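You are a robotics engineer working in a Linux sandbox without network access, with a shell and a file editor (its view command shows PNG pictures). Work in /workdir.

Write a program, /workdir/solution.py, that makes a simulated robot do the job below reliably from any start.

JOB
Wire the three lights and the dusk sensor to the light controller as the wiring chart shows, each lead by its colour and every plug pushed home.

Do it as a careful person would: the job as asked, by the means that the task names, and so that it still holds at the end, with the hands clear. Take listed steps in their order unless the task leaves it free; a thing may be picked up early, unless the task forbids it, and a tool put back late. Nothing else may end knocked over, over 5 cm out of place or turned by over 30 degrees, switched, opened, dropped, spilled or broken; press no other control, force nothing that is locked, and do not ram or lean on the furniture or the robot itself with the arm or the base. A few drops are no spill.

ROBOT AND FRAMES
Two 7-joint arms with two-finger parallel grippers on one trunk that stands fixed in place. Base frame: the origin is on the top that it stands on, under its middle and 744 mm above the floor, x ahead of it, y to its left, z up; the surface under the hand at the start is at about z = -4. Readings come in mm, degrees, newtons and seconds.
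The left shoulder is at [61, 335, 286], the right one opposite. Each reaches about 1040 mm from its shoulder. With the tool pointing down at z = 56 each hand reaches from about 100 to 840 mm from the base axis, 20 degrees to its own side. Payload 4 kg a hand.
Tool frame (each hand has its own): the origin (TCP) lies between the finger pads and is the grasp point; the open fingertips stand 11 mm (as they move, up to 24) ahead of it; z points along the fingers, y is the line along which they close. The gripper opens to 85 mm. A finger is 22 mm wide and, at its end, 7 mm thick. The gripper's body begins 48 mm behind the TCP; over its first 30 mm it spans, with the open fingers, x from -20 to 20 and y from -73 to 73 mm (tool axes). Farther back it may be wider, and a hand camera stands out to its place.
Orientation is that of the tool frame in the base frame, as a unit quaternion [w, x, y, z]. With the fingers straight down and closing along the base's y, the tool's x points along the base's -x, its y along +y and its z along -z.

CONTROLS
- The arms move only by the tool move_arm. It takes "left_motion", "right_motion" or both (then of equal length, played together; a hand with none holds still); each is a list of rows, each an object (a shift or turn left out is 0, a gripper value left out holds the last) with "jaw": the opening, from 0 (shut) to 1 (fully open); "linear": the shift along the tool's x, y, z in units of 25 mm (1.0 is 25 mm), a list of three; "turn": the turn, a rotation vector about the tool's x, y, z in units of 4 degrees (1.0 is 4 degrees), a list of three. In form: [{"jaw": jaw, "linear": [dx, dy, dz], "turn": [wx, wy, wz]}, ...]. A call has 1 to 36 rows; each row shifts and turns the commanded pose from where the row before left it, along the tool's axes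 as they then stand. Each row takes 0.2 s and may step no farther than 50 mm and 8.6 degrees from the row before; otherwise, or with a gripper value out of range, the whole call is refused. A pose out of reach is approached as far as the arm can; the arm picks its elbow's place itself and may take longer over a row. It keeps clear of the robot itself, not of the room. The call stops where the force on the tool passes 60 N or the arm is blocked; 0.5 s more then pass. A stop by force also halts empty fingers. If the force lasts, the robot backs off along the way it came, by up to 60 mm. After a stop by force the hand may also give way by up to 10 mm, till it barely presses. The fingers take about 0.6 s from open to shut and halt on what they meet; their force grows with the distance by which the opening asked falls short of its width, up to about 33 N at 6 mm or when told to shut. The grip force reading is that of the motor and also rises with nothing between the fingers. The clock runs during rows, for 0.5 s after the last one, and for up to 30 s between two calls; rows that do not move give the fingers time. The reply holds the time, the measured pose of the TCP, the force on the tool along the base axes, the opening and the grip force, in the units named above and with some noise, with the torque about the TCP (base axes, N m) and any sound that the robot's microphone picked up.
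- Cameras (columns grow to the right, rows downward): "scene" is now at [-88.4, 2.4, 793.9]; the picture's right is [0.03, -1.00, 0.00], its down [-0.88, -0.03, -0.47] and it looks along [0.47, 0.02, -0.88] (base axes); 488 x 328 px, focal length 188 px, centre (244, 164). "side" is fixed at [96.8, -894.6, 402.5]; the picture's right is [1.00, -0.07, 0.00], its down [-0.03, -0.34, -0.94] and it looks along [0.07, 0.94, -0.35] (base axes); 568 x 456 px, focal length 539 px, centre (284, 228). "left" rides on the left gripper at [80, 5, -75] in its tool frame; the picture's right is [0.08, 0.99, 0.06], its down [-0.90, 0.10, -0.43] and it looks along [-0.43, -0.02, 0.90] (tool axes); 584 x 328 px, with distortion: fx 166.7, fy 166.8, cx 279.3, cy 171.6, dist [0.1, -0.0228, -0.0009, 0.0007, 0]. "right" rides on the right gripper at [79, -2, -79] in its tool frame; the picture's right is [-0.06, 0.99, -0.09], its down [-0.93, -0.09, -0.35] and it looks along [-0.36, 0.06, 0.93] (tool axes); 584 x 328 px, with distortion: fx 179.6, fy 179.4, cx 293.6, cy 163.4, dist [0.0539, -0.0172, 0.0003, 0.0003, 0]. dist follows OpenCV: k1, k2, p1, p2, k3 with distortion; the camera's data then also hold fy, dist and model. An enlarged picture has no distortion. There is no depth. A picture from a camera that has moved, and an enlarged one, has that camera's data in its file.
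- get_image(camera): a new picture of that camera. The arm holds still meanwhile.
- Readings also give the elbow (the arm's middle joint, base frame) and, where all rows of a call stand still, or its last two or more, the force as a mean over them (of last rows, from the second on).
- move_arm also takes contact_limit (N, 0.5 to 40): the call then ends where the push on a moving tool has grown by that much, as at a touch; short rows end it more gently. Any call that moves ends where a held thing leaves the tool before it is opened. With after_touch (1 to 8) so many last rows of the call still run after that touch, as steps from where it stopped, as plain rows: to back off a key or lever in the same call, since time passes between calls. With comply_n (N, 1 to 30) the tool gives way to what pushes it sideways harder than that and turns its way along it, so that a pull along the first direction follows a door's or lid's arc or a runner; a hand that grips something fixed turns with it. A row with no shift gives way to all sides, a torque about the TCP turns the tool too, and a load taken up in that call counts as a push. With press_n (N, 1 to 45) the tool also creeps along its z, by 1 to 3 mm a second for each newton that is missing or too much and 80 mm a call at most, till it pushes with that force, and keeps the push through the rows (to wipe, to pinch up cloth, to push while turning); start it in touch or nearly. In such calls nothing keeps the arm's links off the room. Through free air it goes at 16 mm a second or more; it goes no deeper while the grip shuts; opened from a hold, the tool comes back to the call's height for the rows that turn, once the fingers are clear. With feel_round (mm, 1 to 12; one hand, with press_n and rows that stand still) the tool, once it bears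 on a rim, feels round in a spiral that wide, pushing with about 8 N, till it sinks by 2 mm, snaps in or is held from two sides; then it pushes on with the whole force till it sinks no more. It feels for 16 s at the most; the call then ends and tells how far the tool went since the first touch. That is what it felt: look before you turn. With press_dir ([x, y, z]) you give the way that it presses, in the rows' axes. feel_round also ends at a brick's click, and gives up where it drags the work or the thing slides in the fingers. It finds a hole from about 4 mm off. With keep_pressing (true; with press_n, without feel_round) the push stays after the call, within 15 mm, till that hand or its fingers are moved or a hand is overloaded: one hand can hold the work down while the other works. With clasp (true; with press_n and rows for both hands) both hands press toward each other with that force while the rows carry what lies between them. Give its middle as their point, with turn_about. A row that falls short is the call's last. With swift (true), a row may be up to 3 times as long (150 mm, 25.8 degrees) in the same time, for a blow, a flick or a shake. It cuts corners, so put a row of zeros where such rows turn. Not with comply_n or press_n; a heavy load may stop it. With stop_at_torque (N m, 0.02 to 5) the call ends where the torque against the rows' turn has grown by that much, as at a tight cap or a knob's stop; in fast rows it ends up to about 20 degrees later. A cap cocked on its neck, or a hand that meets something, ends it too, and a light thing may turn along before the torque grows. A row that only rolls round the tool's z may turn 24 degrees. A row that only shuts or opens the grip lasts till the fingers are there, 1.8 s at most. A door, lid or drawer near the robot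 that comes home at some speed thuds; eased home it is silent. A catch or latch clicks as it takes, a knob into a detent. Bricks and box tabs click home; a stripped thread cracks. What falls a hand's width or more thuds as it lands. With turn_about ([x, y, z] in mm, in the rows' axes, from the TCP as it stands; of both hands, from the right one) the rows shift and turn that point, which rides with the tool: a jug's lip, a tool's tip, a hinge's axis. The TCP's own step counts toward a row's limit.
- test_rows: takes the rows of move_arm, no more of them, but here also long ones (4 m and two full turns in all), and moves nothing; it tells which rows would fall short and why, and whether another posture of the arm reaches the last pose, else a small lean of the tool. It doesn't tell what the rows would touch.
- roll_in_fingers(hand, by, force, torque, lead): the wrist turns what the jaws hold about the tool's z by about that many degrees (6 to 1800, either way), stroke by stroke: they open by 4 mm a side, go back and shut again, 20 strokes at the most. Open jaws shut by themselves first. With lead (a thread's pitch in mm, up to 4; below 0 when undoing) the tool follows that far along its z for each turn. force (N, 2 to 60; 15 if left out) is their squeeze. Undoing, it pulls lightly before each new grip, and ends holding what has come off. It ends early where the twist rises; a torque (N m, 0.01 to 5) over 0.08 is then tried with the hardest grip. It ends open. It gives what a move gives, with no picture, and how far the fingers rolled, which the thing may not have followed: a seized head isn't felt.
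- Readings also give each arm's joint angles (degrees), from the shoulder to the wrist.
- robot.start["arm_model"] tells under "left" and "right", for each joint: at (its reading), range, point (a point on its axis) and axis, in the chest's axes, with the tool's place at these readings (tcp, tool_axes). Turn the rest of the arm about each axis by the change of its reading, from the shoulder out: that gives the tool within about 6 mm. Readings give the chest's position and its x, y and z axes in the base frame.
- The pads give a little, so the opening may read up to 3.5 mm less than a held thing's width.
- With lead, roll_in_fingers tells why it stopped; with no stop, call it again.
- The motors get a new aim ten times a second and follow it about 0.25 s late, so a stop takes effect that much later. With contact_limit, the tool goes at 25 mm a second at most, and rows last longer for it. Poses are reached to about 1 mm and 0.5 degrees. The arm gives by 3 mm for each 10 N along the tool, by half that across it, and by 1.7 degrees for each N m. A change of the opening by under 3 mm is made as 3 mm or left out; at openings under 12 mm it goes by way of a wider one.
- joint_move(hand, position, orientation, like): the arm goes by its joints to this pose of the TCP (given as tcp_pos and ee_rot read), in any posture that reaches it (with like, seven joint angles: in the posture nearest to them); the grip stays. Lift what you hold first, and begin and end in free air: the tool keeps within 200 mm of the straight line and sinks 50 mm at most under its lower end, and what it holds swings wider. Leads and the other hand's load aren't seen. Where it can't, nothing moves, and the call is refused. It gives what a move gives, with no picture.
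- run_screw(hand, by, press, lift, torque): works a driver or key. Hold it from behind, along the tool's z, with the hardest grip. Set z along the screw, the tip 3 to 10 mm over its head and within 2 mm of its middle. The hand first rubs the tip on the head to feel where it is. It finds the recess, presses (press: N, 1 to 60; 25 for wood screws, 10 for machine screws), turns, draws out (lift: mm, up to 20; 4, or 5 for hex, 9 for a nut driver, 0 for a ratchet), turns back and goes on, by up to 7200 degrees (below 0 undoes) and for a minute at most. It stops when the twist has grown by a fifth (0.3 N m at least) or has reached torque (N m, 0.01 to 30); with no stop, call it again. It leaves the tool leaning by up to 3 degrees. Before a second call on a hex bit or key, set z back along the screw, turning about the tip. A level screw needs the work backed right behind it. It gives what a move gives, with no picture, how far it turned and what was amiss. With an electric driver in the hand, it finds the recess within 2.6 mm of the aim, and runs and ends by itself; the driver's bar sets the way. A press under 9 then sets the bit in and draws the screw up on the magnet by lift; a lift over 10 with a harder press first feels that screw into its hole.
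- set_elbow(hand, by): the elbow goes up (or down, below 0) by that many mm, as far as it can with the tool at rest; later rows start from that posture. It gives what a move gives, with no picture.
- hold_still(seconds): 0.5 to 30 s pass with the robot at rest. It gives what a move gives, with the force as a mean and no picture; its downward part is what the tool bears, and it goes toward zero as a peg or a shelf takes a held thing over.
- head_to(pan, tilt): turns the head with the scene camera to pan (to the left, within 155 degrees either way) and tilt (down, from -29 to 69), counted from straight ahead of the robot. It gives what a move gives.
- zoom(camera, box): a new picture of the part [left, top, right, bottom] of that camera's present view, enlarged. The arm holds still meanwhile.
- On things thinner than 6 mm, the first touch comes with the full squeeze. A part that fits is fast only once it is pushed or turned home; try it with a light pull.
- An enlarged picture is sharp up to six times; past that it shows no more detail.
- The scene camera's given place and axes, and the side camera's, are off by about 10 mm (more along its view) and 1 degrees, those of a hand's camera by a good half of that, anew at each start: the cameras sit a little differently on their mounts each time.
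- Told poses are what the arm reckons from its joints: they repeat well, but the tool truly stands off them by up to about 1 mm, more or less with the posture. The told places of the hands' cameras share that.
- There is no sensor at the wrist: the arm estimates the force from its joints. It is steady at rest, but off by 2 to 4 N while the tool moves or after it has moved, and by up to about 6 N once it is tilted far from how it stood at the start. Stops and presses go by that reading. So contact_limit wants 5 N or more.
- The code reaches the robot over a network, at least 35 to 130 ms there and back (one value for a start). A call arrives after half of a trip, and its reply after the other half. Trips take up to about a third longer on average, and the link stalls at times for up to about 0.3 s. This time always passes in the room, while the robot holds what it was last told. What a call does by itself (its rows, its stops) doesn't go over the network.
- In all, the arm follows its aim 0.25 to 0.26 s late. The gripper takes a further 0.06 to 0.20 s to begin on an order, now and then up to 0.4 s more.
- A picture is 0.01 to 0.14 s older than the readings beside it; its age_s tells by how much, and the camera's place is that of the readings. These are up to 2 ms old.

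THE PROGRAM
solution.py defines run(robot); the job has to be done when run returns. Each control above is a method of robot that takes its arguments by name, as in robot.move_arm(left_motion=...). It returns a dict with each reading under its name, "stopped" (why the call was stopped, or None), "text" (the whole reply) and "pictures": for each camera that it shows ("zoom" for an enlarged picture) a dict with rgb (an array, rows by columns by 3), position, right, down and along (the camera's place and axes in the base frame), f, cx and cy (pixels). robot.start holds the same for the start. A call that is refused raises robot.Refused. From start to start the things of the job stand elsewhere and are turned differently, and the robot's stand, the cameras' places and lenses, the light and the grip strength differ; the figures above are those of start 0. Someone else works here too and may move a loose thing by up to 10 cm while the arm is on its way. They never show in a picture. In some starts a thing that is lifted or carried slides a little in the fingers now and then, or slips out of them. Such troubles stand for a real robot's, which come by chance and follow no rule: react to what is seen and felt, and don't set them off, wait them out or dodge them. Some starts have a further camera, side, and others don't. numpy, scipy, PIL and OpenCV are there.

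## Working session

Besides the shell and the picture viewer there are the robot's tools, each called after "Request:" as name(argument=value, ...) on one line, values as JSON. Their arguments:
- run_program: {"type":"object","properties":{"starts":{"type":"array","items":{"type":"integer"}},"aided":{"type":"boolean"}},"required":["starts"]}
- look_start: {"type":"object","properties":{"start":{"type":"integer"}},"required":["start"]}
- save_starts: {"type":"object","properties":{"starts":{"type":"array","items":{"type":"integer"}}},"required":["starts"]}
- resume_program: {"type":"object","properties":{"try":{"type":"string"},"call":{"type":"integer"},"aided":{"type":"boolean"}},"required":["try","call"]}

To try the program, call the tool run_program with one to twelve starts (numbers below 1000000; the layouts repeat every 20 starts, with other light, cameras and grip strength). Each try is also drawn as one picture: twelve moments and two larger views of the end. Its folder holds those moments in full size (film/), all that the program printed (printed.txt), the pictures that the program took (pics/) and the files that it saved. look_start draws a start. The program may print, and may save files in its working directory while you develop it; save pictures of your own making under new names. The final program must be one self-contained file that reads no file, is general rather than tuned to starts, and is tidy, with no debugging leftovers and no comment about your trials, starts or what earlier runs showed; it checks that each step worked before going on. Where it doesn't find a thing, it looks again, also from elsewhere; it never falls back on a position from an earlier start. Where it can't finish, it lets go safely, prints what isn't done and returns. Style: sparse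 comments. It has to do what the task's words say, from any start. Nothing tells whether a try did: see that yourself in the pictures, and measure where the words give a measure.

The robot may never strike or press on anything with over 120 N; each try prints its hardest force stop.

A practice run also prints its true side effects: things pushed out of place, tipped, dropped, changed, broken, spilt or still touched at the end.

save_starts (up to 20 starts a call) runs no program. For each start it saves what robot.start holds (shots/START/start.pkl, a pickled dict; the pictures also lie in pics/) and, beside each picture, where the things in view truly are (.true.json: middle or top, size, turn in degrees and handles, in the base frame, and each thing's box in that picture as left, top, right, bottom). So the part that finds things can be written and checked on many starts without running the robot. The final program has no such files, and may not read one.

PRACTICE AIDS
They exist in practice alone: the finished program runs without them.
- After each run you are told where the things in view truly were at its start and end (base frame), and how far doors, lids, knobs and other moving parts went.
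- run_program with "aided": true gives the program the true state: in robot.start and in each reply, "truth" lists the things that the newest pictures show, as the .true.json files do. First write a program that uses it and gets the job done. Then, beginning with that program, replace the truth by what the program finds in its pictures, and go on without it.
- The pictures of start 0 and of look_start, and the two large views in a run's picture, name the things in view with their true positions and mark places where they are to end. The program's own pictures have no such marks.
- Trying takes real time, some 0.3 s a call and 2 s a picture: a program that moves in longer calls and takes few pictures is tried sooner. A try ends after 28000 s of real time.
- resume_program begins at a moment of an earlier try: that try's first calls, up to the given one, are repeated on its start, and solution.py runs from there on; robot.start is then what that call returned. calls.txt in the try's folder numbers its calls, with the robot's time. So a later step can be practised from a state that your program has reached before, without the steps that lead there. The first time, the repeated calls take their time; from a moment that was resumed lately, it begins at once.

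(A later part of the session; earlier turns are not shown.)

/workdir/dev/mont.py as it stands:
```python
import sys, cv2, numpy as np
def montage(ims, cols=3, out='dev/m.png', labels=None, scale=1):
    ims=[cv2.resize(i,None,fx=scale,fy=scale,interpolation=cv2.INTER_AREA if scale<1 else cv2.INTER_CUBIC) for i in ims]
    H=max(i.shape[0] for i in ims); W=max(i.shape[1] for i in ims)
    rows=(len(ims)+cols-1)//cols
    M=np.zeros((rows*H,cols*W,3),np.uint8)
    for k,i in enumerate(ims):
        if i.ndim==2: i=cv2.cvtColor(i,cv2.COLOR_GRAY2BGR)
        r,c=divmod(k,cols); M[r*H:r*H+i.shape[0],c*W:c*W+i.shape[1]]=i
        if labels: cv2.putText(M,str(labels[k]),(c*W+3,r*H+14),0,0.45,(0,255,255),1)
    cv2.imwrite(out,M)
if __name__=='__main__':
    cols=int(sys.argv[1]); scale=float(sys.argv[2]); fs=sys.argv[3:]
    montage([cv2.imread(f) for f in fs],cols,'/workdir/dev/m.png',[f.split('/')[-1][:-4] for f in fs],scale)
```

```bash
cd /workdir && cut -c1-220 runs/012_start220/log.txt | grep -v -e words -e ' sight ' | head -90
```

```text
[2 0s] strips [(np.float64(0.9732259196670328), array([369.6, -29.1,  72. ]), array([ 0., -1.,  0.]))]
chart: {'red': ('A', 'STEP'), 'blue': ('B', 'POST'), 'yellow': ('C', 'SENSOR'), 'white': ('D', 'SPOT')}
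[37 71s] bench [336.6 -34.9  -4. ] 1.43 {'left': array([-1.3,  0.6, -8.3, -0.3,  0.1, -0.3]), 'right': array([ 4. , -0.1, -4.7, -0.5,  0.2,  0.1]), 'scene': array([ -2.5,  -0. , -12.9,  -0.2,  -0.4,  -0.3])}
[37 71s] {'A': (array([74.5, 38.8]), 'slllrrr'), 'B': (array([24.9, 38.6]), 'slllrrr'), 'C': (array([-24.8,  38.5]), 'slllrrr'), 'D': (array([-74.5,  38.3]), 'slllrrr'), 'POST': (array([320.2,  38. ]), 'slr'), 'SENSOR': 
[52 86s]   > move_arm stopped in row 12 (left hand): the force on the tool changed by as much as was asked; the commanded pose now lies on the row's line, as far along as the tool got ["stopped in row 12 (left hand): the
[53 88s] table -3.14 [-3.5, -3.5, -3.5, -3.5, -3.5, -3.5, -3.5, -3.5]
[70 104s] ends [('red', 'A', [-59.0, -106.0], 0.97, 0), ('red', 'STEP', [-18.0, 370.0], 0.95, 0), ('blue', 'POST', [-71.0, 121.0], 0.98, 0), ('blue', 'B', [-164.0, -349.0], 0.97, 0), ('yellow', 'C', [-252.0, 226.0], 0.97
[70 104s] try white SPOT plug l t25 l0 r-15 c65 n11 h84
[74 115s]   hover white score 0.92 fill 1.0 w 15.49 [-1.7  0.4  0. ] [-1.   1.6 -0.4] true (array([-0.4, -0.1,  1.4]), 15.0)
[78 122s]   grip 0 15.2 [ 0.4 -0.9  2. ] [-0.2 -0.3  0.1]
[82 128s]   ease left off [ 0.1 -0.9  0.5] 0.2 F [-0.3 -1.5  2.9] q [ 50.2  54.1 -43.1  89.3  71.4  38.7 102. ] plan [ 62.   47.5 -20.6  90.3  48.6  25.5 115.5]
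[89 138s]   held white score 0.87 fill 0.67 w 15.38 [-0.1 -0.2 -0.1] [-0.2 -1.5 -0.3] true (array([-1.2, -0.2,  1.7]), 15.0)
[91 140s]   push 1.0 short 10.17 F [-1.  -0.2 -0.7]
[92 141s]   push 5.39 short 9.67 F [-5.4  0.3  0.5]
[93 142s]   push 5.47 short 8.06 F [-5.5  1.3  1.2]
[94 143s]   push 9.42 short 6.06 F [-9.5  3.2  3.2]
[95 144s]   push 10.6 short 3.86 F [-10.7   3.7   4.4]
[96 145s]   > move_arm None ['heard: snap']
[96 145s]   push 12.08 short 1.45 F [-12.2   4.5   5.4]
white is in SPOT
[117 166s] ends [('red', 'A', [-59.0, -106.0], 0.98, 0), ('red', 'STEP', [-18.0, 370.0], 0.95, 0), ('blue', 'B', [-164.0, -349.0], 0.98, 0), ('blue', 'POST', [-73.0, 121.0], 0.98, 0), ('yellow', 'C', [-252.0, 226.0], 0.9
[117 166s] try yellow SENSOR plug -
[117 166s] try yellow C plug r t25 l0 r0 c50 n16 h100
[122 178s]   hover yellow score 0.94 fill 1.0 w 15.22 [-1.  -0.9  0. ] [-0.3  0.4  0.6] true (array([-1. , -1.1,  1.3]), 15.0)
[126 184s]   grip 0 15.2 [-0.7  0.2  2.2] [-0.2  0.   0.3]
[132 196s]   ease right off [-0.7  0.7 -0.3] 0.19 F [ 1.8  0.8 -1.2] q [100.7  29.9  25.  129.2  78.4  -9.7  89.7] plan [ 70.   29.8 -15.4 128.3 103.   10.5  68.8]
joint_move was refused: it found no way there; nothing moved
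[158 225s] ends [('red', 'A', [-59.0, -106.0], 0.98, 0), ('red', 'STEP', [-18.0, 370.0], 0.95, 0), ('blue', 'B', [-164.0, -349.0], 0.98, 0), ('blue', 'POST', [-73.0, 121.0], 0.98, 0), ('yellow', 'C', [-235.0, 196.0], 0.9
[158 225s] try yellow SENSOR plug -
[158 225s] draw yellow SENSOR at 100.82 False [-225.2 -183.     3. ] turn -30 far 320 worth 19.65 free 62.08 plug to [-150.4   23.4    3. ] l t0F l6 r-0 c64 n12 h52
[158 225s] try yellow SENSOR draw l t0F l6 r-0 c64 n12 h52
[166 247s]   > move_arm stopped in row 12 (left hand): the force on the tool changed by as much as was asked; the commanded pose now lies on the row's line, as far along as the tool got ["stopped in row 12 (left hand): t
[168 249s]   cord grip 1.2 [-1.3  0.8  0.1] 1.94
[206 306s] ends [('red', 'A', [-61.0, -107.0], 0.98, 0), ('red', 'STEP', [-18.0, 370.0], 0.95, 0), ('blue', 'B', [-164.0, -349.0], 0.98, 0), ('blue', 'POST', [-73.0, 121.0], 0.98, 0), ('yellow', 'SENSOR', [-146.0, 23.0],
[206 306s] try yellow SENSOR plug l t14 l0 r-15 c77 n13 h83
[209 322s]   hover yellow score 0.92 fill 1.0 w 15.07 [-0.1  0.2  0.3] [-0.2 -0.5 -1.4] true (array([-0.2,  0.1,  1.6]), 15.0)
[213 329s]   grip 3 15.2 [-0.1  0.1  2.2] [0.1 0.1 3. ]
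[218 340s]   ease left off [-0.2 -0.3  0.4] 0.19 F [-0.5  0.4  0.6] q [ 41.5  49.2 -48.1 100.1  58.9  39.6 109.7] plan [ 54.   41.8 -25.7 100.7  33.7  28.2 128.9]
[226 354s]   held yellow score 0.86 fill 1.0 w 15.37 [-0.3 -0.1 -0.4] [-0.1  0.7 -0.2] true (array([-1.2, -0.8,  1.8]), 15.0)
[228 356s]   push -1.21 short 9.83 F [1.2 0.4 0.7]
[229 357s]   push 0.2 short 8.62 F [-0.2 -0.1 -0.8]
[230 358s]   push 5.3 short 7.42 F [-5.4  3.9  3.1]
[231 359s]   push 6.93 short 6.62 F [-7.   2.7  3.5]
[232 360s]   push 9.7 short 5.62 F [-9.8  3.7  4.6]
[233 361s]   push 12.06 short 4.72 F [-12.2   5.4   5.4]
[234 362s]   > move_arm None ['heard: snap']
[234 362s]   push 12.82 short 1.12 F [-13.    6.9   6.7]
yellow is in SENSOR
[257 383s] ends [('red', 'A', [-59.0, -106.0], 0.98, 0), ('red', 'STEP', [-18.0, 370.0], 0.95, 0), ('blue', 'B', [-164.0, -349.0], 0.98, 0), ('blue', 'POST', [-73.0, 121.0], 0.98, 0), ('yellow', 'C', [-237.0, 100.0], 0.9
[257 383s] try blue B plug l t34 l0 r0 c60 n16 h86
[261 393s]   hover blue score 0.91 fill 1.0 w 15.04 [ 0.5 -1.6 -0.1] [ 0.3 -0.2  0.1] true (array([ 0.5, -0.3,  1.3]), 15.0)
[265 400s]   grip 0 15.2 [ 1.5 -0.1  2.8] [-0.2 -0.2  0.1]
[270 411s]   ease left off [-0.4 -0.2  0.4] 0.21 F [ 0.4 -1.7  2.5] q [ 89.1  42.   20.3 109.2  68.1 -10.9 104.9] plan [ 62.   43.1 -19.6 108.  107.5  14.2  77.6]
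joint_move was refused: it found no way there; nothing moved
[288 429s] ends [('red', 'A', [-59.0, -106.0], 0.98, 0), ('red', 'STEP', [-18.0, 373.0], 0.96, 0), ('blue', 'POST', [-85.0, 153.0], 0.97, 0), ('blue', 'B', [-134.0, -277.0], 0.97, 0), ('yellow', 'C', [-231.0, 97.0], 0.97
[288 429s] try red A plug r t25 l8 r-8 c59 n12 h89
[291 438s]   hover red score 0.93 fill 1.0 w 15.23 [-1.5  0.6 -0.1] [0.1 0.3 1. ] true (array([-1.6, -0.5,  1.3]), 15.0)
[295 445s]   grip 0 15.2 [-1.   1.9  3.1] [-0.2  0.2  0.9]
[306 463s]   held red score 0.95 fill 1.0 w 15.4 [ 0.  -0.7  0.6] [-0.   0.5 -0.3] true (array([-0.9, -0.3,  1.1]), 15.0)
[308 466s]   > move_arm stopped in row 2 (right hand): the force on the tool changed by as much as was asked; the commanded pose now lies on the row's line, as far along as the tool got ["stopped in row 2 (right hand): t
[308 466s]   push 0.37 short 10.0 F [-0.4  1.  -1.3]
[309 467s]   push 4.2 short 7.81 F [-4.2  0.   0.4]
[310 468s]   push 9.35 short 6.3 F [-9.3 -2.1  3. ]
[311 469s]   push 13.87 short 5.01 F [-13.8  -2.8   4.9]
[312 470s]   push 14.66 short 2.51 F [-14.6  -2.5   3.9]
[313 471s]   > move_arm None ['heard: snap']
[313 471s]   push 17.66 short 0.4 F [-17.6  -2.5   4.2]
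red is in A
[328 481s] ends [('red', 'STEP', [-11.0, 430.0], 0.96, 0), ('blue', 'B', [-134.0, -277.0], 0.97, 0), ('blue', 'POST', [-85.0, 151.0], 0.96, 0), ('yellow', 'C', [-231.0, 97.0], 0.97, 0), ('white', 'D', [-106.0, 214.0], 1.
[328 481s] try blue POST plug r t25 l0 r15 c38 n9 h84
[331 490s]   hover blue score 0.94 fill 1.0 w 15.2 [-0.4  0.1 -0. ] [ 0.4 -0.3  0.7] true (array([ 0.3, -0.4,  1.3]), 15.0)
[335 497s]   grip 3 15.2 [-0.1  1.2  2.2] [0.1 0.6 3.6]
[343 511s]   held blue score 0.9 fill 1.0 w 15.4 [-0.8 -0.3 -0.4] [ 0.   0.7 -0. ] true (array([-0.4,  0. ,  0.8]), 15.0)
[345 513s]   push 1.25 short 9.57 F [-1.2 -2.   1.7]
[346 514s]   push 3.08 short 8.36 F [-3.  -3.2 -0.2]
[347 515s]   push 5.6 short 7.06 F [-5.5 -4.2  0. ]
[348 516s]   push 8.61 short 6.16 F [-8.5 -4.5 -0.2]
[349 517s]   push 12.86 short 5.16 F [-12.7  -6.6   2. ]
[350 518s]   > move_arm None ['heard: snap']
[350 518s]   push 12.15 short 1.96 F [-12.   -6.1   2.1]
blue is in POST
[366 531s] ends [('red', 'STEP', [-5.0, 451.0], 0.96, 0), ('blue', 'B', [-172.0, -121.0], 0.98, 0), ('yellow', 'C', [-225.0, 103.0], 0.97, 0), ('white', 'D', [-107.0, 211.0], 1.0, 0)]
[366 531s] try white D plug l t25 l0 r0 c23 n13 h86
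[369 538s]   hover white score 0.96 fill 1.0 w 15.23 [-0.7  0.5 -0.1] [-0.  -0.2  1.5] true (array([-1.1, -0.5,  1.3]), 15.0)
[373 545s]   grip 3 15.2 [-1.8 -2.4 -0.7] [ 0.1 -0.1  3.2]
[385 568s]   held white score 0.93 fill 0.43 w 15.36 [ 0.6 -0.1 -0.7] [ 0.2 -0.7 -0.2] true (array([-2. ,  0.3,  1.4]), 15.0)
[387 569s]   push 0.31 short 10.8 F [-0.3 -0.5 -0.1]
[388 570s]   push 3.57 short 8.9 F [-3.6  1.1  1.5]
[389 571s]   push 7.26 short 7.7 F [-7.3  1.7  2.3]
[390 572s]   push 10.71 short 6.6 F [-10.8   3.5   2.3]
```

View /workdir/runs/012_start220/film.png

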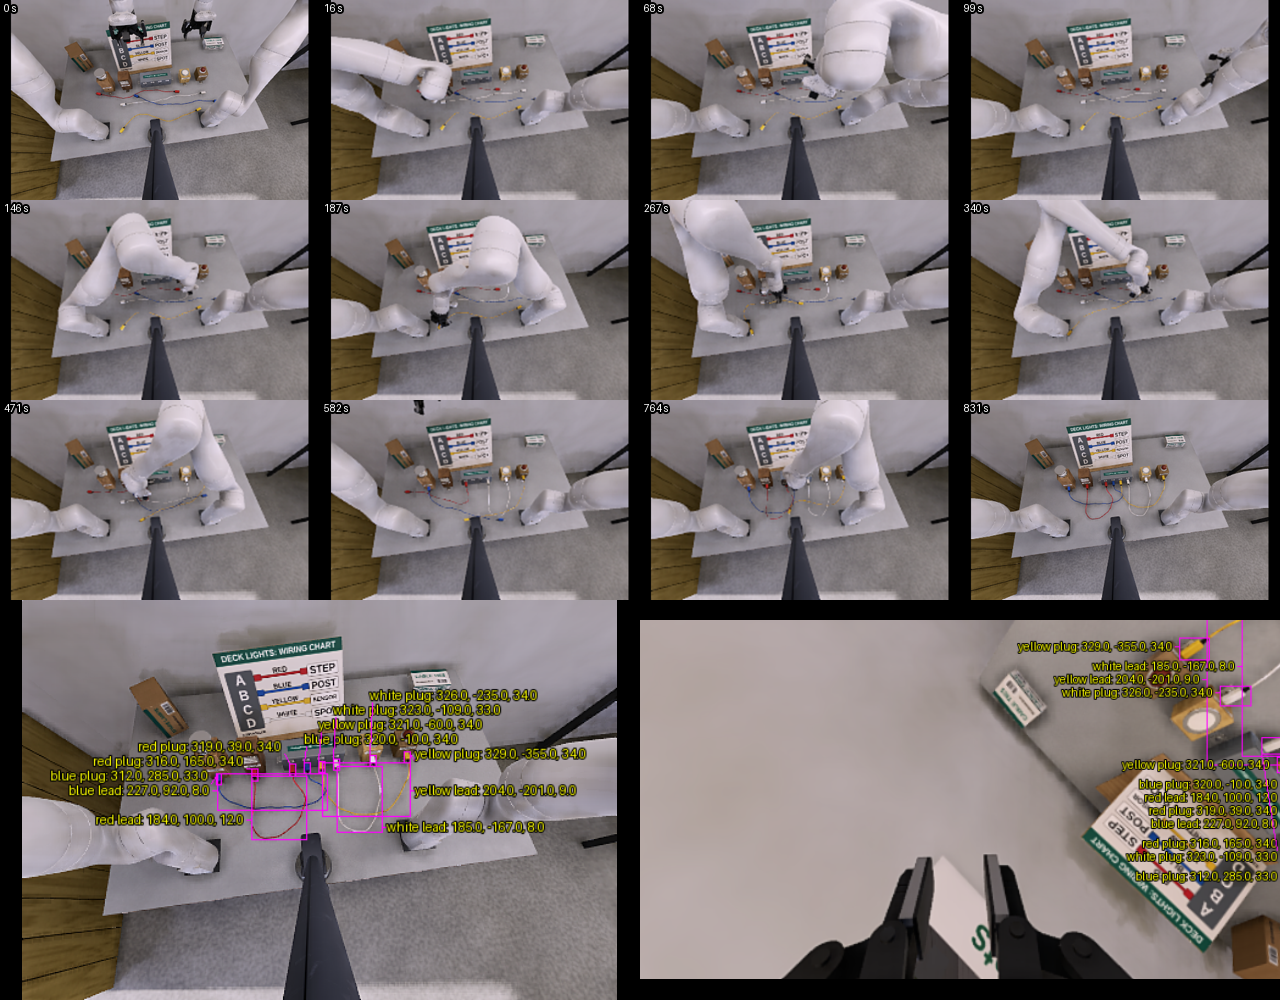

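```bash
cd /workdir && cat > dev/log.sh <<'EOF'
#!/bin/bash
# compact view of a try's log
grep -v -e ' words ' -e ' sight ' -e ' strips ' -e '^chart' -e "{'A'" -e '   push ' -e '> move_arm stopped' -e '   hover .*score 0.[89]' -e '   held .*score 0.[89]' -e '   grip ' -e ' try .* draw [lr]' -e 'heard: snap' -e ' ends ' -e ' bench ' -e ' plug -$' -e '   seat .*score 0.[6-9]' /workdir/runs/$1/log.txt | cut -c1-${2:-170}
EOF
chmod +x dev/log.sh; dev/log.sh 012_start202 | grep -v ' ease ' | head -70; ls runs/012_start202/*map.jpg | wc -l; python3 dev/mont.py 3 0.5 $(ls runs/012_start202/*map.jpg | head -18)
```

```text
[62 108s] table -4.57 [-5.5, -4.5, -5.5, -5.5, -5.5, -4.5, -5.5, -5.5]
[74 113s] try yellow C plug r t34 l8 r-8 c99 n12 h92
yellow is in C
[117 173s] try blue B plug l t14 l0 r15 c55 n15 h86
blue is in B
[164 241s] try white D plug r t25 l0 r0 c24 n11 h89
white is in D
[207 296s] draw red STEP at 428.86 False [ -53.9 -117.     3. ] turn 0 far 60 worth -69.08 free 17.8 plug to [-27.8 234.    3. ] r t0 l6 r-0 c16 n7 h50
[217 313s]   cord grip 3.0 [-0.9 -0.6 -0.4] 1.87
[235 330s] draw red STEP at 449.61 False [ -92.7 -180.     3. ] turn 0 far 170 worth -58.66 free 27.39 plug to [-50.1  87.    3. ] l t0 l0 r0 c32 n9 h49
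[245 356s]   cord grip 2.2 [ 0.5  1.4 -0.6] 0.97
[265 380s] try red STEP plug r t25 l-8 r38 c110 n11 h85
[266 386s]   hop off right [ 29.1   0.4 -18.5  91.9  18.8  65.6  41.4] [ 19.1   0.7 -28.6  91.7  19.   65.5  41.4] [ 0.2 -0.1 -0. ]
red is in STEP
joint_move was refused: it found no way there; nothing moved
[308 435s] try white SPOT plug l t4 l8 r-23 c152 n12 h89
white is in SPOT
[349 485s] try yellow SENSOR plug l t25 l0 r0 c55 n12 h90
the lead slipped out of the fingers
[375 523s] try red A plug r t25 l0 r0 c42 n15 h88
something lies over the red plug
[394 540s] draw blue POST at 88.68 False [-233.7   36.     3. ] turn 30 far 240 worth 35.61 free 29.6 plug to [-127.   -73.2    3. ] r t0F l-6 r0 c37 n11 h50
[404 562s]   cord grip 1.5 [-0.5 -0.1  0.8] 1.87
[426 589s] try blue POST plug l t25 l0 r-30 c122 n24 h292
[429 598s]   hover blue score 0.61 fill 1.0 w 16.57 [-0.  -0.4 -0. ] [-0.5 -0.4 -6.7] true (array([-0.3, -0.3,  0.9]), 17.0)
blue is in POST
[479 672s] try yellow SENSOR plug r t14 l0 r-15 c75 n13 h88
[482 682s]   hover yellow score 0.61 fill 1.0 w 18.26 [ 5.  -2.6  0.1] [-2.1 -0.7 -9.7] true (array([ 4.7, -2.1, -3.1]), 17.0)
something lies over the yellow plug
[498 695s] try red A plug r t14 l0 r0 c49 n13 h88
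[499 700s]   hop off right [19.4  3.7 -3.  91.7  3.4 71.7  5.6] [ 11.9   4.  -11.5  91.6   4.5  71.6   4.7] [ 0.   0.6 -0.7]
red is in A
[540 752s] try yellow SENSOR draw -
no move was found
[550 752s] try yellow SENSOR plug r t25 l0 r-30 c68 n13 h83
[553 762s]   hover yellow score 0.76 fill 0.93 w 18.25 [ 3.6 -0.1 -0.1] [1.8 1.4 2. ] true (array([ 3.1,  0.4, -3.1]), 17.0)
the yellow plug was not gripped well
[571 779s] try yellow SENSOR draw -
no move was found
[581 779s] try yellow SENSOR plug r t14 l0 r-30 c100 n13 h83
the right hand was stopped: stopped in row 2 (right hand): the force on the tool changed by as much as was asked; the commanded pose now lies on the row's line, as far al
[607 816s] try yellow SENSOR draw -
no move was found
[617 816s] try yellow SENSOR plug r t14 l0 r-15 c69 n13 h88
[620 826s]   hover yellow score 0.68 fill 1.0 w 17.44 [ 2.4 -1.6  0.4] [2.2 0.7 1.9] true (array([ 2.1, -1.9, -1.5]), 17.0)
the right hand was stopped: stopped in row 2 (right hand): the force on the tool changed by as much as was asked; the commanded pose now lies on the row's line, as far al
[643 852s] try yellow SENSOR draw -
no move was found
[653 852s] try yellow SENSOR plug r t25 l0 r-30 c84 n12 h83
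something lies over the yellow plug
[672 876s] try yellow SENSOR draw -
no move was found
[682 876s] try yellow SENSOR plug r t14 l0 r-15 c72 n13 h88
the yellow plug was not gripped well
[707 912s] draw yellow SENSOR at 0.0 True [-116.1   57.3    8.5] turn 60 far 60 worth 121.78 free 12.86 plug to [-115.2   -2.7    8.5] r t0 l0 r0 c41 n7 h49
[710 922s]   hover yellow score 0.72 fill 0.67 w 15.32 [-2.3  1.8 -0.2] [ 0.9  0.1 -0.6] true (array([68.6, 16. , -2.4]), 17.0)
the yellow plug was not gripped well
[733 950s] draw yellow SENSOR at 22.44 False [-158.   158.5    3. ] turn -60 far 170 worth 98.57 free 10.38 plug to [-156.5   10.8    3. ] r t0F l-0 r0 c72 n9 h49
[743 967s]   cord grip 1.9 [-0.7  0.7 -0.2] 0.47
the yellow cord cannot be followed
the yellow cord cannot be followed
the yellow cord cannot be followed
the yellow cord cannot be followed
no move was found
the yellow cord cannot be followed
the yellow cord cannot be followed
the yellow cord cannot be followed
the yellow cord cannot be followed
no move was found
the yellow cord cannot be followed
28
```

View /workdir/dev/m.png

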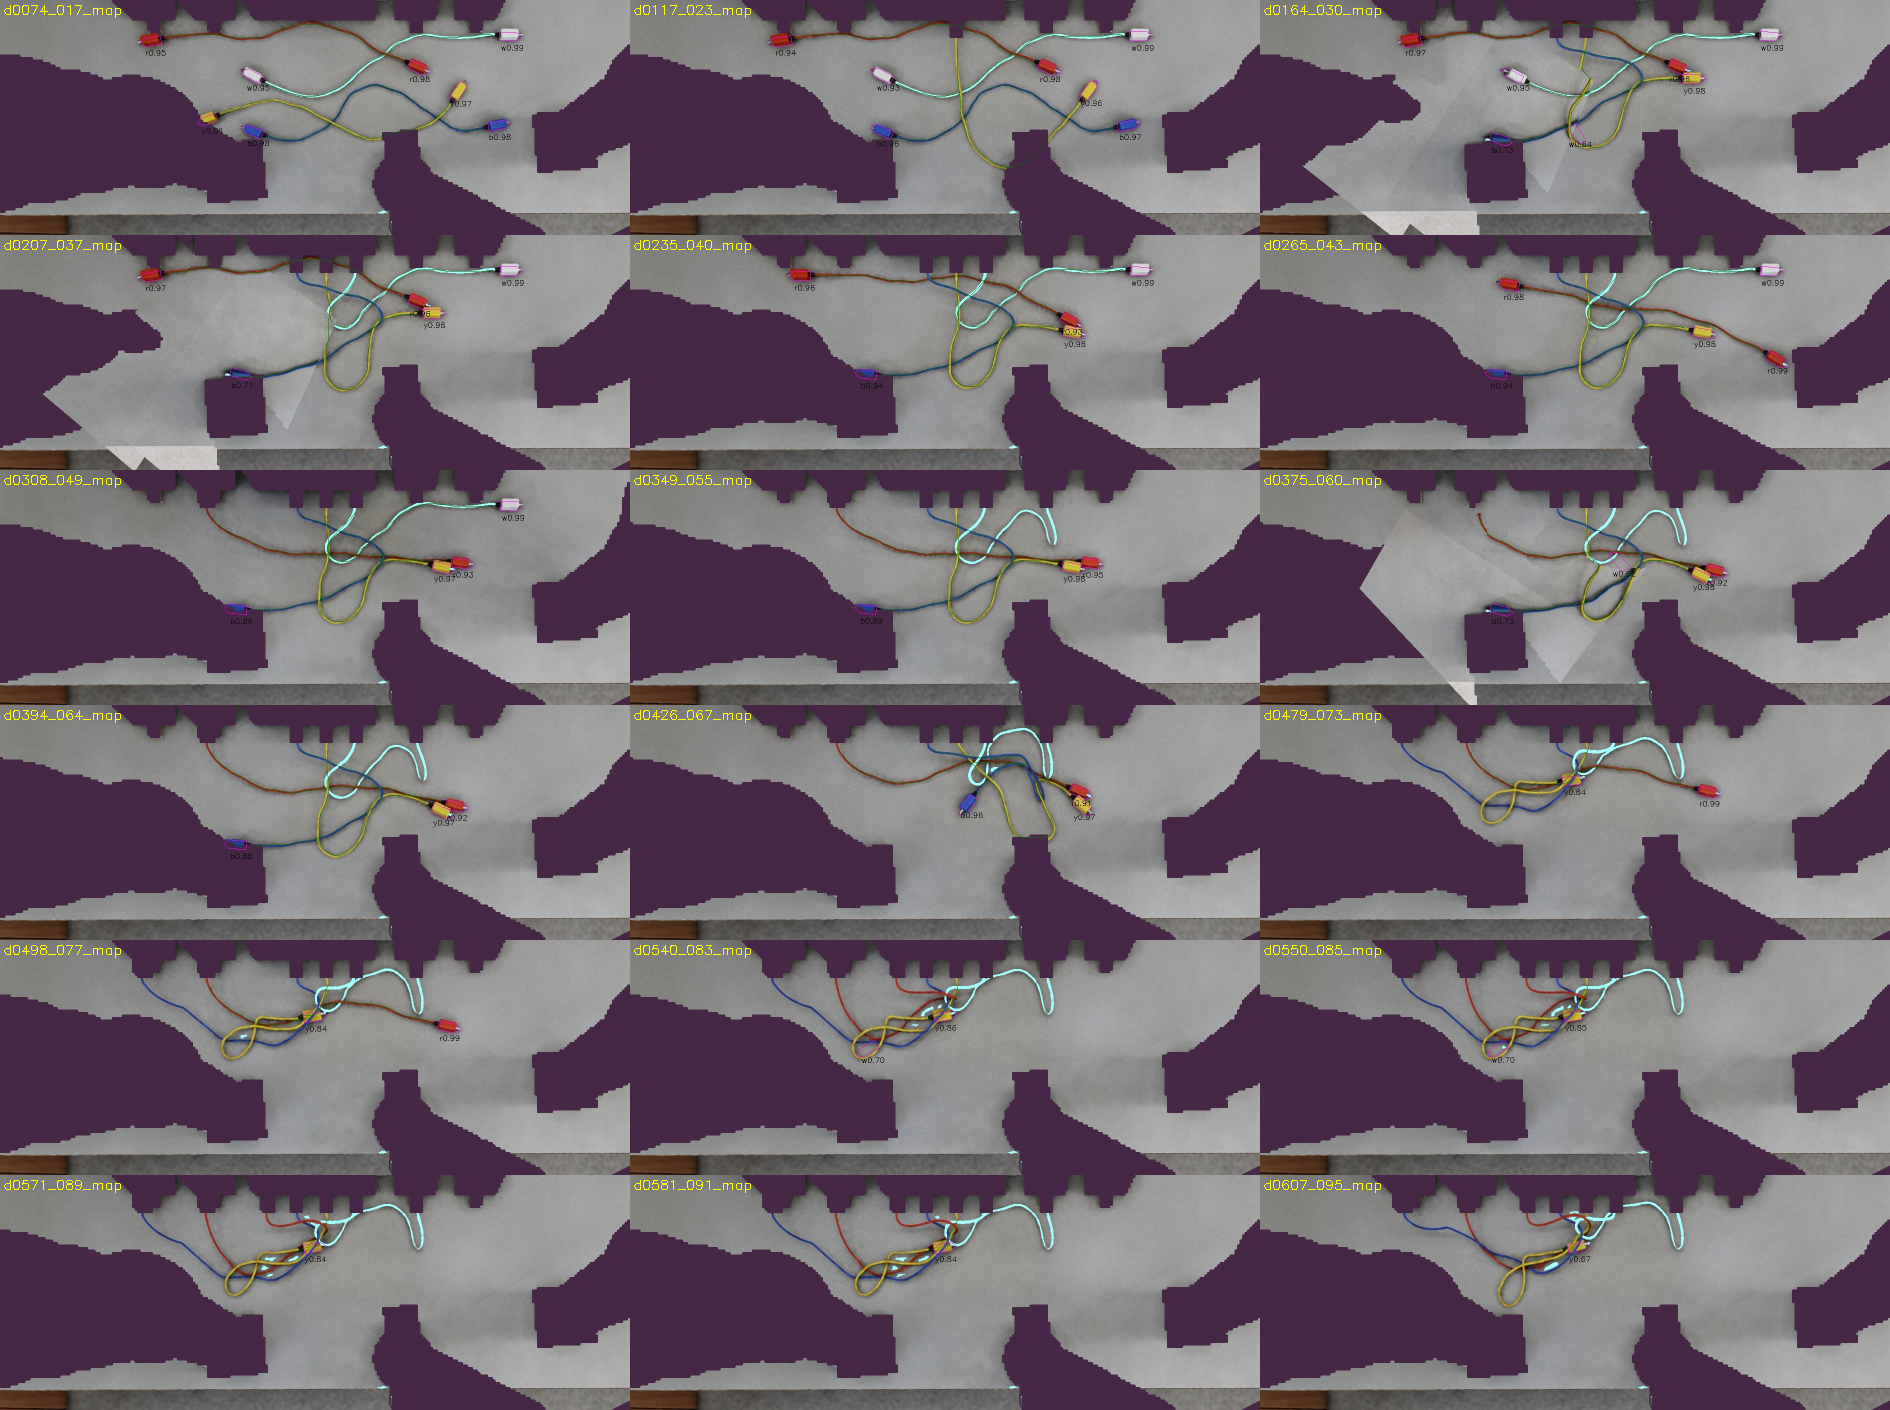

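```bash
cd /workdir && dev/log.sh 012_start203 130 | grep -v -e ' ease ' -e 'hop off' | head -44; python3 dev/mont.py 3 0.5 $(ls runs/012_start203/*map.jpg | head -18)
```

```text
[60 87s] table -2.26 [-2.0, -3.0, -3.0, -3.0, -3.0, -3.0, -3.0, -3.0]
[78 92s] try red A plug r t25 l0 r0 c21 n11 h88
red is in A
[128 146s] try blue B plug l t25 l8 r-8 c63 n11 h90
blue is in B
[177 201s] try white SPOT plug l t25 l0 r0 c56 n11 h86
white is in SPOT
[228 256s] try yellow SENSOR plug l t25 l0 r-30 c76 n12 h79
[272 317s]   > move_arm None ['stops so far: 1']
[273 318s]   > move_arm None ['stops so far: 1']
[274 319s]   > move_arm None ['stops so far: 1']
[275 321s]   > move_arm None ['stops so far: 1']
[277 322s]   > move_arm None ['stops so far: 1']
[278 323s]   > move_arm None ['stops so far: 1']
[279 324s]   > move_arm None ['stops so far: 1']
[280 325s]   > move_arm None ['stops so far: 1']
[281 326s]   > move_arm None ['stops so far: 1']
[282 327s]   > move_arm None ['stops so far: 1']
[283 329s]   > move_arm None ['stops so far: 1']
[284 330s]   > move_arm None ['stops so far: 1']
[286 333s]   > move_arm None ['stops so far: 1']
[287 336s]   > move_arm None ['stops so far: 1']
the left hand is held back
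[288 339s]   > joint_move None ['stops so far: 1']
[289 342s]   > joint_move None ['stops so far: 1']
[305 342s] try yellow C plug l t25 l0 r0 c19 n11 h87
[306 349s]   > joint_move None ['stops so far: 1']
[307 352s]   > joint_move None ['stops so far: 1']
[309 353s]   > move_arm None ['stops so far: 1']
[310 355s]   > move_arm None ['stops so far: 1']
[311 357s]   > move_arm None ['stops so far: 1']
[312 359s]   > move_arm None ['stops so far: 1']
[313 361s]   > move_arm None ['stops so far: 1']
[314 363s]   > move_arm None ['stops so far: 1']
[315 364s]   > move_arm None ['stops so far: 1']
[316 366s]   > move_arm None ['stops so far: 1']
[317 368s]   > move_arm None ['stops so far: 1']
[318 369s]   > move_arm None ['stops so far: 1']
[319 371s]   > move_arm None ['stops so far: 1']
[320 373s]   > move_arm None ['stops so far: 1']
[321 375s]   > move_arm None ['stops so far: 1']
[323 376s]   > move_arm None ['stops so far: 1']
[325 378s]   > move_arm None ['stops so far: 1']
[326 379s]   > move_arm None ['stops so far: 1']
```

View /workdir/dev/m.png

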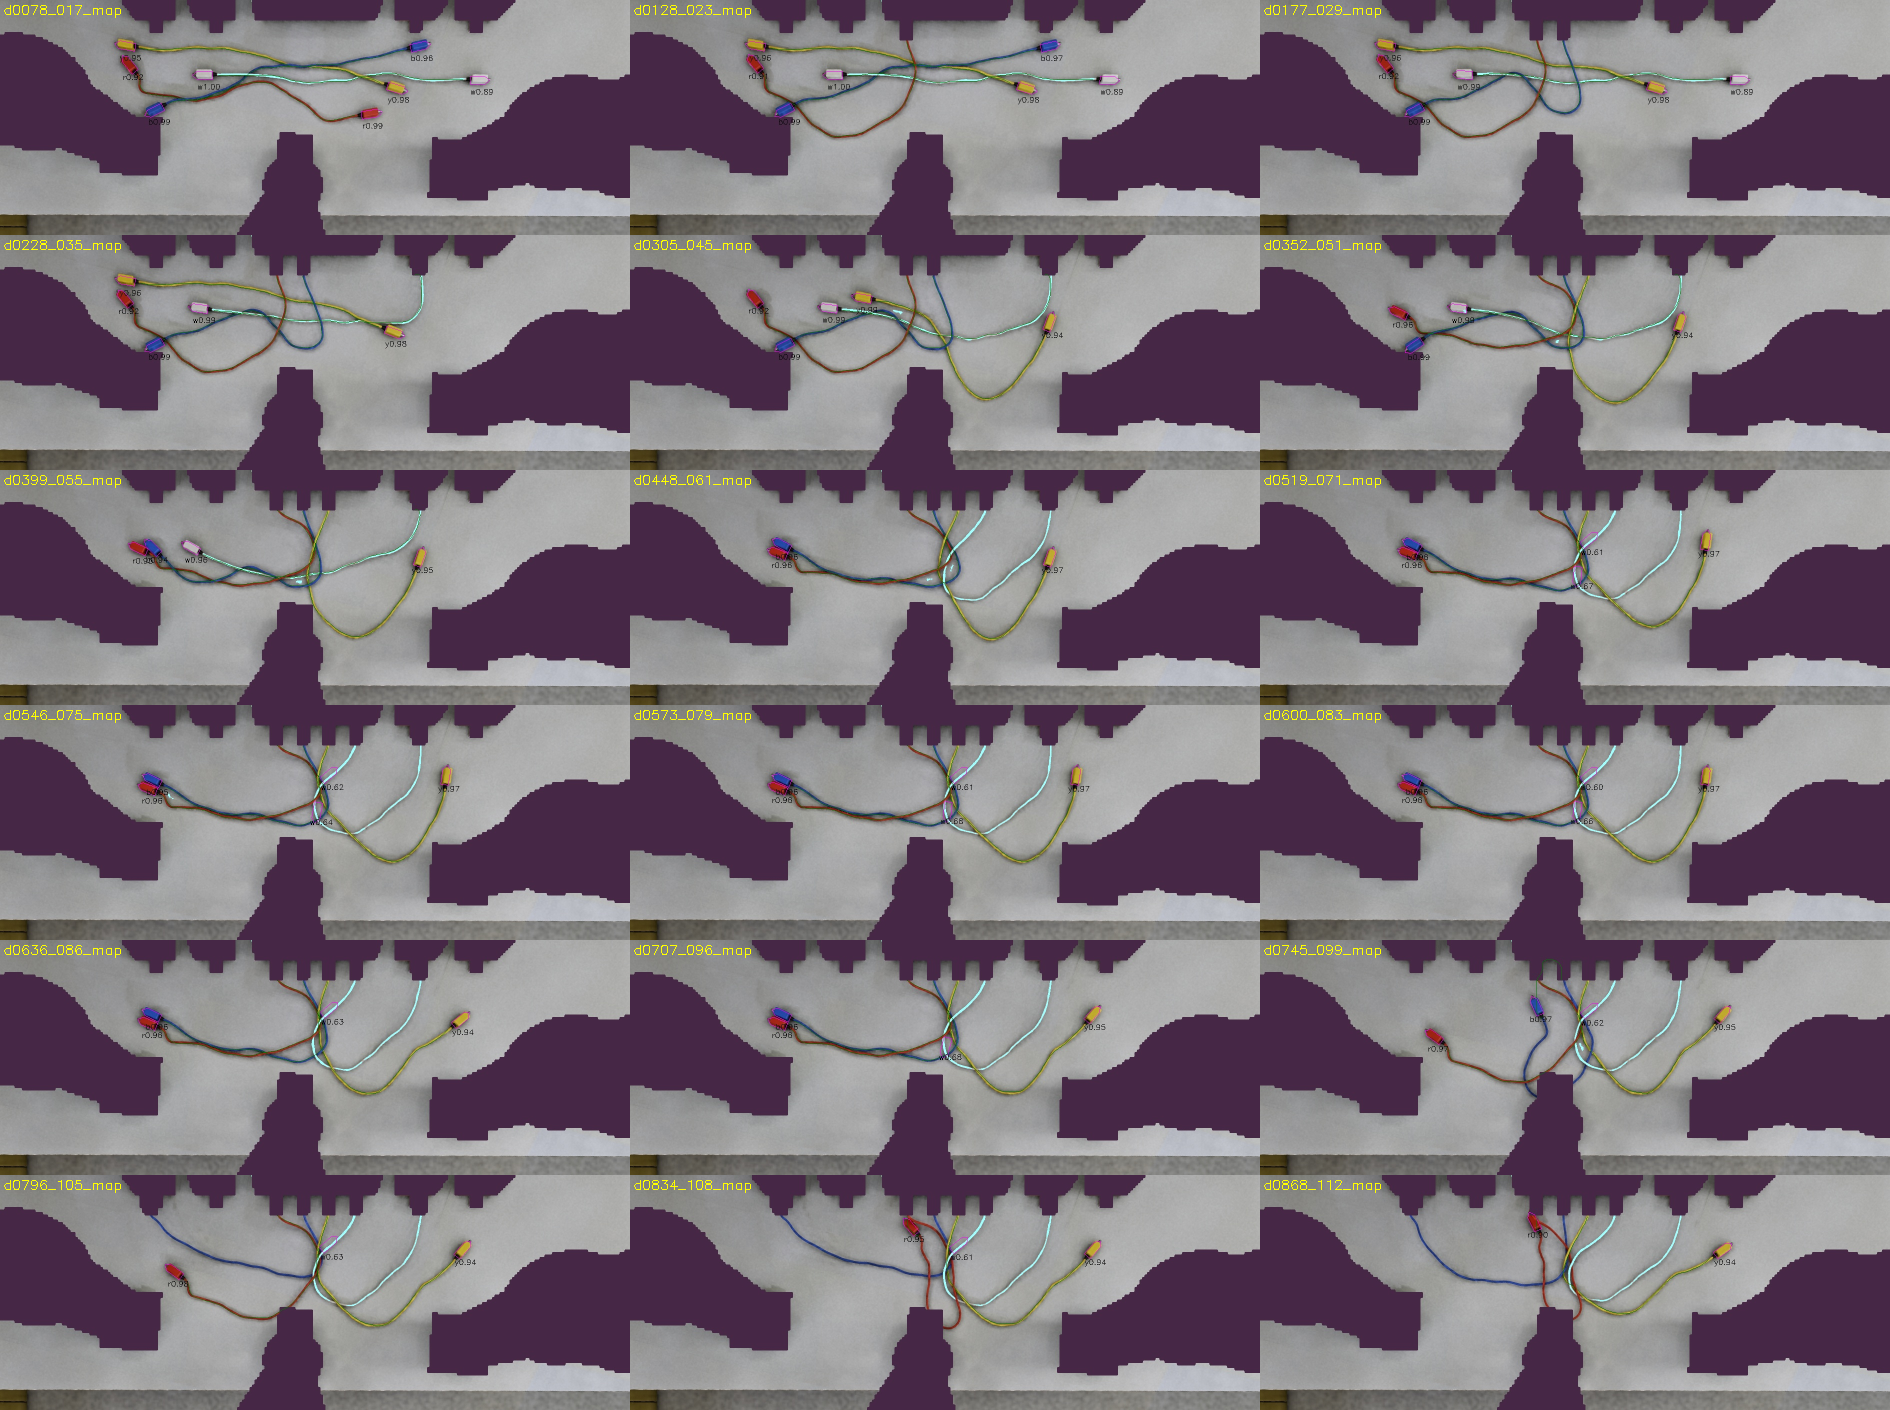

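```bash
cd /workdir && sed -i "s/-e ' words '/-e ' words ' -e 'None \\\\[.stops so far: [0-9]*.\\\\]'/" dev/log.sh && grep -v "None \['stops so far" runs/012_start203/log.txt | awk '/^\[228 /,/^\[305 /' | cut -c1-330 | grep -v ' ends '; dev/log.sh 012_start203 130 | grep -v -e ' ease ' -e 'hop off' | sed -n 10,50p
```

```text
[228 256s] try yellow SENSOR plug l t25 l0 r-30 c76 n12 h79
[231 265s]   hover yellow score 0.94 fill 1.0 w 15.61 [ 0.5 -0.6 -0.2] [ 0.6  0.2 -2.1] true (array([0.5, 0.2, 1. ]), 16.0)
[235 271s]   grip 3 15.7 [ 0.2  0.1 -0.8] [-0.   0.1  3.3]
[243 284s]   ease left off [-0.3  0.2 -0.4] 0.4 F [-0.7  0.8 -0.4] q [ 50.6  56.1 -44.4  94.1  97.   43.6  34.8] plan [ 66.   47.9 -16.2  94.7  83.1  23.9  35.1]
[247 289s]   held yellow score 0.9 fill 1.0 w 15.9 [-0.2  0.2 -0.8] [-0.1 -0.8  0.3] true (array([0.3, 0.7, 1. ]), 16.0)
[249 291s]   push 0.84 short 9.98 F [-0.8 -0.6 -0.9]
[250 292s]   push 4.2 short 9.45 F [-4.2 -0.2  0.3]
[251 293s]   push 7.45 short 9.35 F [-7.6  1.7  1.4]
[252 294s]   push 11.54 short 9.25 F [-11.8   3.1   2.5]
[253 295s]   push 14.57 short 9.15 F [-14.9   3.9   3. ]
[255 296s]   held yellow score 0.87 fill 1.0 w 15.92 [ 0.   0.1 -0.3] [0.1 0.4 0.2] true (array([0.2, 0.2, 0.7]), 16.0)
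[258 304s]   > move_arm stopped in row 3 (left hand): it sank and bears again, or is held from two sides; the commanded pose is now the measured one ['the left tool went since the first touch: [5.4, 2.8, 5.4]', 'stopped in row 3 (left hand): it sank and bears again, or is held from two sides; the commanded pose is now the measur
[258 304s]   push -0.36 short 3.89 F [ 0.4 -0.5 -0.1]
[259 305s]   push 2.75 short 3.78 F [-2.8  0.5  0.4]
[260 306s]   push 5.94 short 3.68 F [-6.2  3.2  1.6]
[261 306s]   push 9.93 short 3.58 F [-10.3   4.6   2.5]
[262 307s]   push 12.66 short 3.47 F [-13.1   5.4   3.1]
[263 308s]   push 15.76 short 3.37 F [-16.3   6.7   5. ]
[264 309s]   push 18.76 short 3.26 F [-19.5   9.2   6.2]
[265 310s]   push 22.83 short 3.06 F [-23.7  10.8   7. ]
[266 311s]   push 25.56 short 2.96 F [-26.5  11.6   7.5]
[267 312s]   push 28.05 short 2.16 F [-29.   11.6   8.2]
[268 313s]   push 31.64 short 2.06 F [-32.8  14.3   9.5]
[269 314s]   push 34.4 short 1.85 F [-35.6  14.8  10.1]
[270 315s]   push 37.54 short 1.65 F [-38.8  15.5  10.7]
[271 316s]   > move_arm stopped in row 2 (left hand): the arm was blocked; the commanded pose is now the measured one ['stops so far: 1', 'stopped in row 2 (left hand): the arm was blocked; the commanded pose is now the measured one']
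[271 316s]   push -0.1 short 1.45 F [ 0.2 -1.3 -0.7]
[272 317s]   push 3.04 short 1.45 F [-3.  -0.6 -0.3]
[273 318s]   push 6.83 short 1.34 F [-6.9  0.7  0.5]
[276 321s]   held yellow score 0.88 fill 1.0 w 15.91 [ 0.1 -0.   0. ] [0.1 0.8 0.2] true (array([0.5, 0.1, 0.2]), 16.0)
[277 322s]   ease left off [12.4  1.   1.5] 1.29 F [ 9.1 -1.3 -2.4] q [ 71.5  54.6 -10.3  85.2  81.5  29.7  22.8] plan None
[285 332s]   > move_arm stopped in row 3 (left hand): the force on the tool changed by as much as was asked; the commanded pose now lies on the row's line, as far along as the tool got ['stops so far: 1', "stopped in row 3 (left hand): the force on the tool changed by as much as was asked; the commanded pose now lies on the row'
the left hand is held back
[305 342s] try yellow C plug l t25 l0 r0 c19 n11 h87
yellow is in C
[352 394s] try blue POST plug r t25 l0 r30 c84 n15 h82
joint_move was refused: it found no way there; nothing moved
[399 454s] try white D plug r t25 l0 r-15 c37 n13 h86
white is in D
[448 509s] try yellow SENSOR plug l t14 l0 r-30 c99 n9 h79
the left hand is held back
[519 589s] try red STEP plug r t25 l0 r0 c30 n11 h88
something lies over the red plug
[546 612s] try blue POST plug r t25 l0 r15 c49 n11 h87
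something lies over the blue plug
[573 637s] try red STEP plug r t25 l0 r0 c49 n11 h88
something lies over the red plug
[600 661s] draw yellow SENSOR at 62.43 False [-188.  -237.4    3. ] turn -90 far 170 worth 102.98 free 59.33 plug to [-102.4 -153.
[610 681s]   cord grip 1.3 [-0.3  0.6 -0.4] 1.66
[636 704s] try yellow SENSOR plug l t14 l0 r-30 c123 n8 h78
the left hand is held back
[707 791s] draw blue POST at 10.53 False [-126.4  291.     3. ] turn 30 far 240 worth 105.06 free 9.53 plug to [-123.4   61.5    3
[717 812s]   cord grip 1.9 [0.8 0.6 1.1] 0.56
[745 839s] try blue POST plug r t25 l-8 r23 c84 n11 h89
blue is in POST
[796 898s] draw red STEP at 37.16 False [-201.9  242.8    3. ] turn 60 far 240 worth 116.71 free 33.1 plug to [-115.3   58.2    3.
[806 918s]   cord grip 2.9 [0.2 1.  1.1] 0.46
[834 945s] try red STEP plug r t25 l-8 r8 c94 n9 h91
the right hand was stopped: stopped in row 2 (right hand): the force on the tool changed by as much as was asked; the commanded po
[868 984s] try red STEP draw -
[868 984s] draw yellow SENSOR at 46.62 False [-150.8 -228.     3. ] turn -30 far 320 worth 171.98 free 48.14 plug to [-101.    41.
[878 1004s]   cord grip 2.9 [0.7 0.2 0.3] 0.46
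[908 1036s] try yellow SENSOR plug r t14F l-0 r45 c142 n23 h277
[951 1132s]   > move_arm None ['the right tool went since the first touch: [0.4, -6.0, -0.9]', 'stops so far: 3']
[957 1154s]   > move_arm None ['the right tool went since the first touch: [0.1, -1.3, 5.6]', 'stops so far: 3']
[966 1167s]   > move_arm None ['right hand out of reach, approached as far as the arm can: row 6 (row 6: joint 4 at its end (1 is 
[967 1168s]   > move_arm None ['heard: thud', 'stops so far: 3']
the yellow plug does not go into SENSOR
the red cord cannot be followed
the red cord cannot be followed
the red cord cannot be followed
the red cord cannot be followed
the red cord cannot be followed
[1003 1200s] draw yellow SENSOR at 187.63 False [ -98.  -209.1    3. ] turn -60 far 320 worth 116.17 free 16.43 plug to [-104.5  -
```

```bash
cd /workdir && grep "^\[258" runs/012_start203/log.txt | head -1 | cut -c200-; grep "{'A'\| bench " runs/012_start203/log.txt;  grep -v "None \['stops so far" runs/012_start203/log.txt | awk '/^\[448 /,/^\[519 /' | cut -c1-200 | grep -v ' ends '; cd runs/012_start203; python3 ../../dev/mont.py 3 1 d0247*held.jpg d0255*held.jpg d0276*held.jpg $(ls d*front.jpg | sed -n '8p;9p') d0231*hover.jpg
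```

```text
2.8, 5.4]', 'stopped in row 3 (left hand): it sank and bears again, or is held from two sides; the commanded pose is now the measured one']
[39 70s] bench [336.9 -20.   -4. ] 4.28 {'left': array([-3. ,  0.9, -6.8,  0. , -0.2, -0.3]), 'right': array([-0. ,  4.4,  4.7, -0. , -0.7,  0.4]), 'scene': array([-7.9, -4.2, 33.9,  0.1,  1.4, -0.4])}
[39 70s] {'A': (array([75.8, 39.9]), 'slllrrr'), 'B': (array([25.3, 39.8]), 'slllrrr'), 'C': (array([-25.2,  39.7]), 'slllrrr'), 'D': (array([-75.8,  39.6]), 'slllrr'), 'POST': (array([318.9,  40.7]), 'slr'), 'SENSOR': (array([-320.3,   38. ]), 'slr'), 'SPOT': (array([-199.9,   38.4]), 'slr'), 'STEP': (array([199.6,  40.3]), 'slr')}
[448 509s] try yellow SENSOR plug l t14 l0 r-30 c99 n9 h79
[451 517s]   hover yellow score 0.94 fill 1.0 w 15.64 [-1.7 -1.   0. ] [-0.3  0.1  0.8] true (array([-0.8, -0.8,  1.3]), 16.0)
[455 524s]   grip 0 15.7 [-0.5 -0.8  0.8] [ 0.2 -0.4  0.6]
[460 533s]   ease left off [0.6 1.  0.4] 0.19 F [-0.9 -0.8 -0.6] q [69.7 47.6 -4.7 87.7 32.4 18.7 74.4] plan [ 62.   49.2 -18.3  87.4  54.6  24.2  57.4]
[464 538s]   held yellow score 0.87 fill 1.0 w 15.89 [ 0.3  0.2 -0.4] [ 0.1 -0.5  0.3] true (array([0.1, 0.3, 0.7]), 16.0)
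[466 540s]   push 1.36 short 10.17 F [-1.3 -0.9 -0.1]
[467 541s]   push 4.71 short 10.06 F [-4.8  1.   0.7]
[468 542s]   push 7.62 short 9.96 F [-7.9  3.5  2. ]
[469 543s]   push 10.56 short 9.96 F [-10.9   4.1   2.5]
[470 544s]   push 14.65 short 9.75 F [-15.1   5.5   3.5]
[472 546s]   held yellow score 0.88 fill 1.0 w 15.84 [-0.3  0.1  0.1] [0.  1.3 0.4] true (array([-0.8,  0. ,  0.6]), 16.0)
[475 554s]   > move_arm stopped in row 3 (left hand): it sank and bears again, or is held from two sides; the commanded pose is now the measured one ['the left tool went since the first touch: [3.2, 2
[475 554s]   push 1.88 short 6.73 F [-1.8 -1.2 -1.5]
[476 555s]   push 4.72 short 6.63 F [-4.7 -0.4 -0.4]
[477 556s]   push 7.46 short 6.52 F [-7.5  0.3  0.2]
[478 557s]   push 11.92 short 6.41 F [-12.1   1.9   1. ]
[479 558s]   push 15.16 short 6.31 F [-15.5   4.    2.1]
[480 559s]   push 17.88 short 6.21 F [-18.3   5.    2.5]
[481 560s]   push 20.91 short 5.68 F [-21.4   5.8   3.1]
[482 560s]   push 23.33 short 3.99 F [-23.9   6.7   3.6]
[483 561s]   push 26.27 short 3.99 F [-27.    8.8   4.7]
[484 562s]   push 29.93 short 3.79 F [-30.8  10.5   5.2]
[485 563s]   push 33.3 short 3.68 F [-34.2  10.8   6. ]
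[486 564s]   push 35.97 short 3.58 F [-36.9  11.1   6.4]
[487 565s]   push 38.82 short 3.26 F [-39.8  11.6   6.9]
[488 567s]   > move_arm stopped in row 2 (left hand): the arm was blocked; the commanded pose is now the measured one ['stops so far: 2', 'stopped in row 2 (left hand): the arm was blocked; the comman
[488 567s]   push 1.72 short 3.15 F [-1.7 -0.3 -0.7]
[489 568s]   push 5.11 short 3.15 F [-5.2  1.  -0.2]
[490 568s]   push 7.91 short 3.05 F [-8.   0.9 -0.4]
[493 571s]   held yellow score 0.85 fill 1.0 w 15.93 [-0.  -0.1 -0.3] [0.1 0.5 0.4] true (array([-1. , -0.3,  1. ]), 16.0)
[494 572s]   ease left off [11.5  1.1  1.8] 0.74 F [10.6 -2.9 -2.5] q [66.7 53.1 -8.  84.6 58.3 16.8 49.1] plan None
[499 579s]   > move_arm stopped in row 3 (left hand): the force on the tool changed by as much as was asked; the commanded pose now lies on the row's line, as far along as the tool got ['stops so far:
the left hand is held back
```

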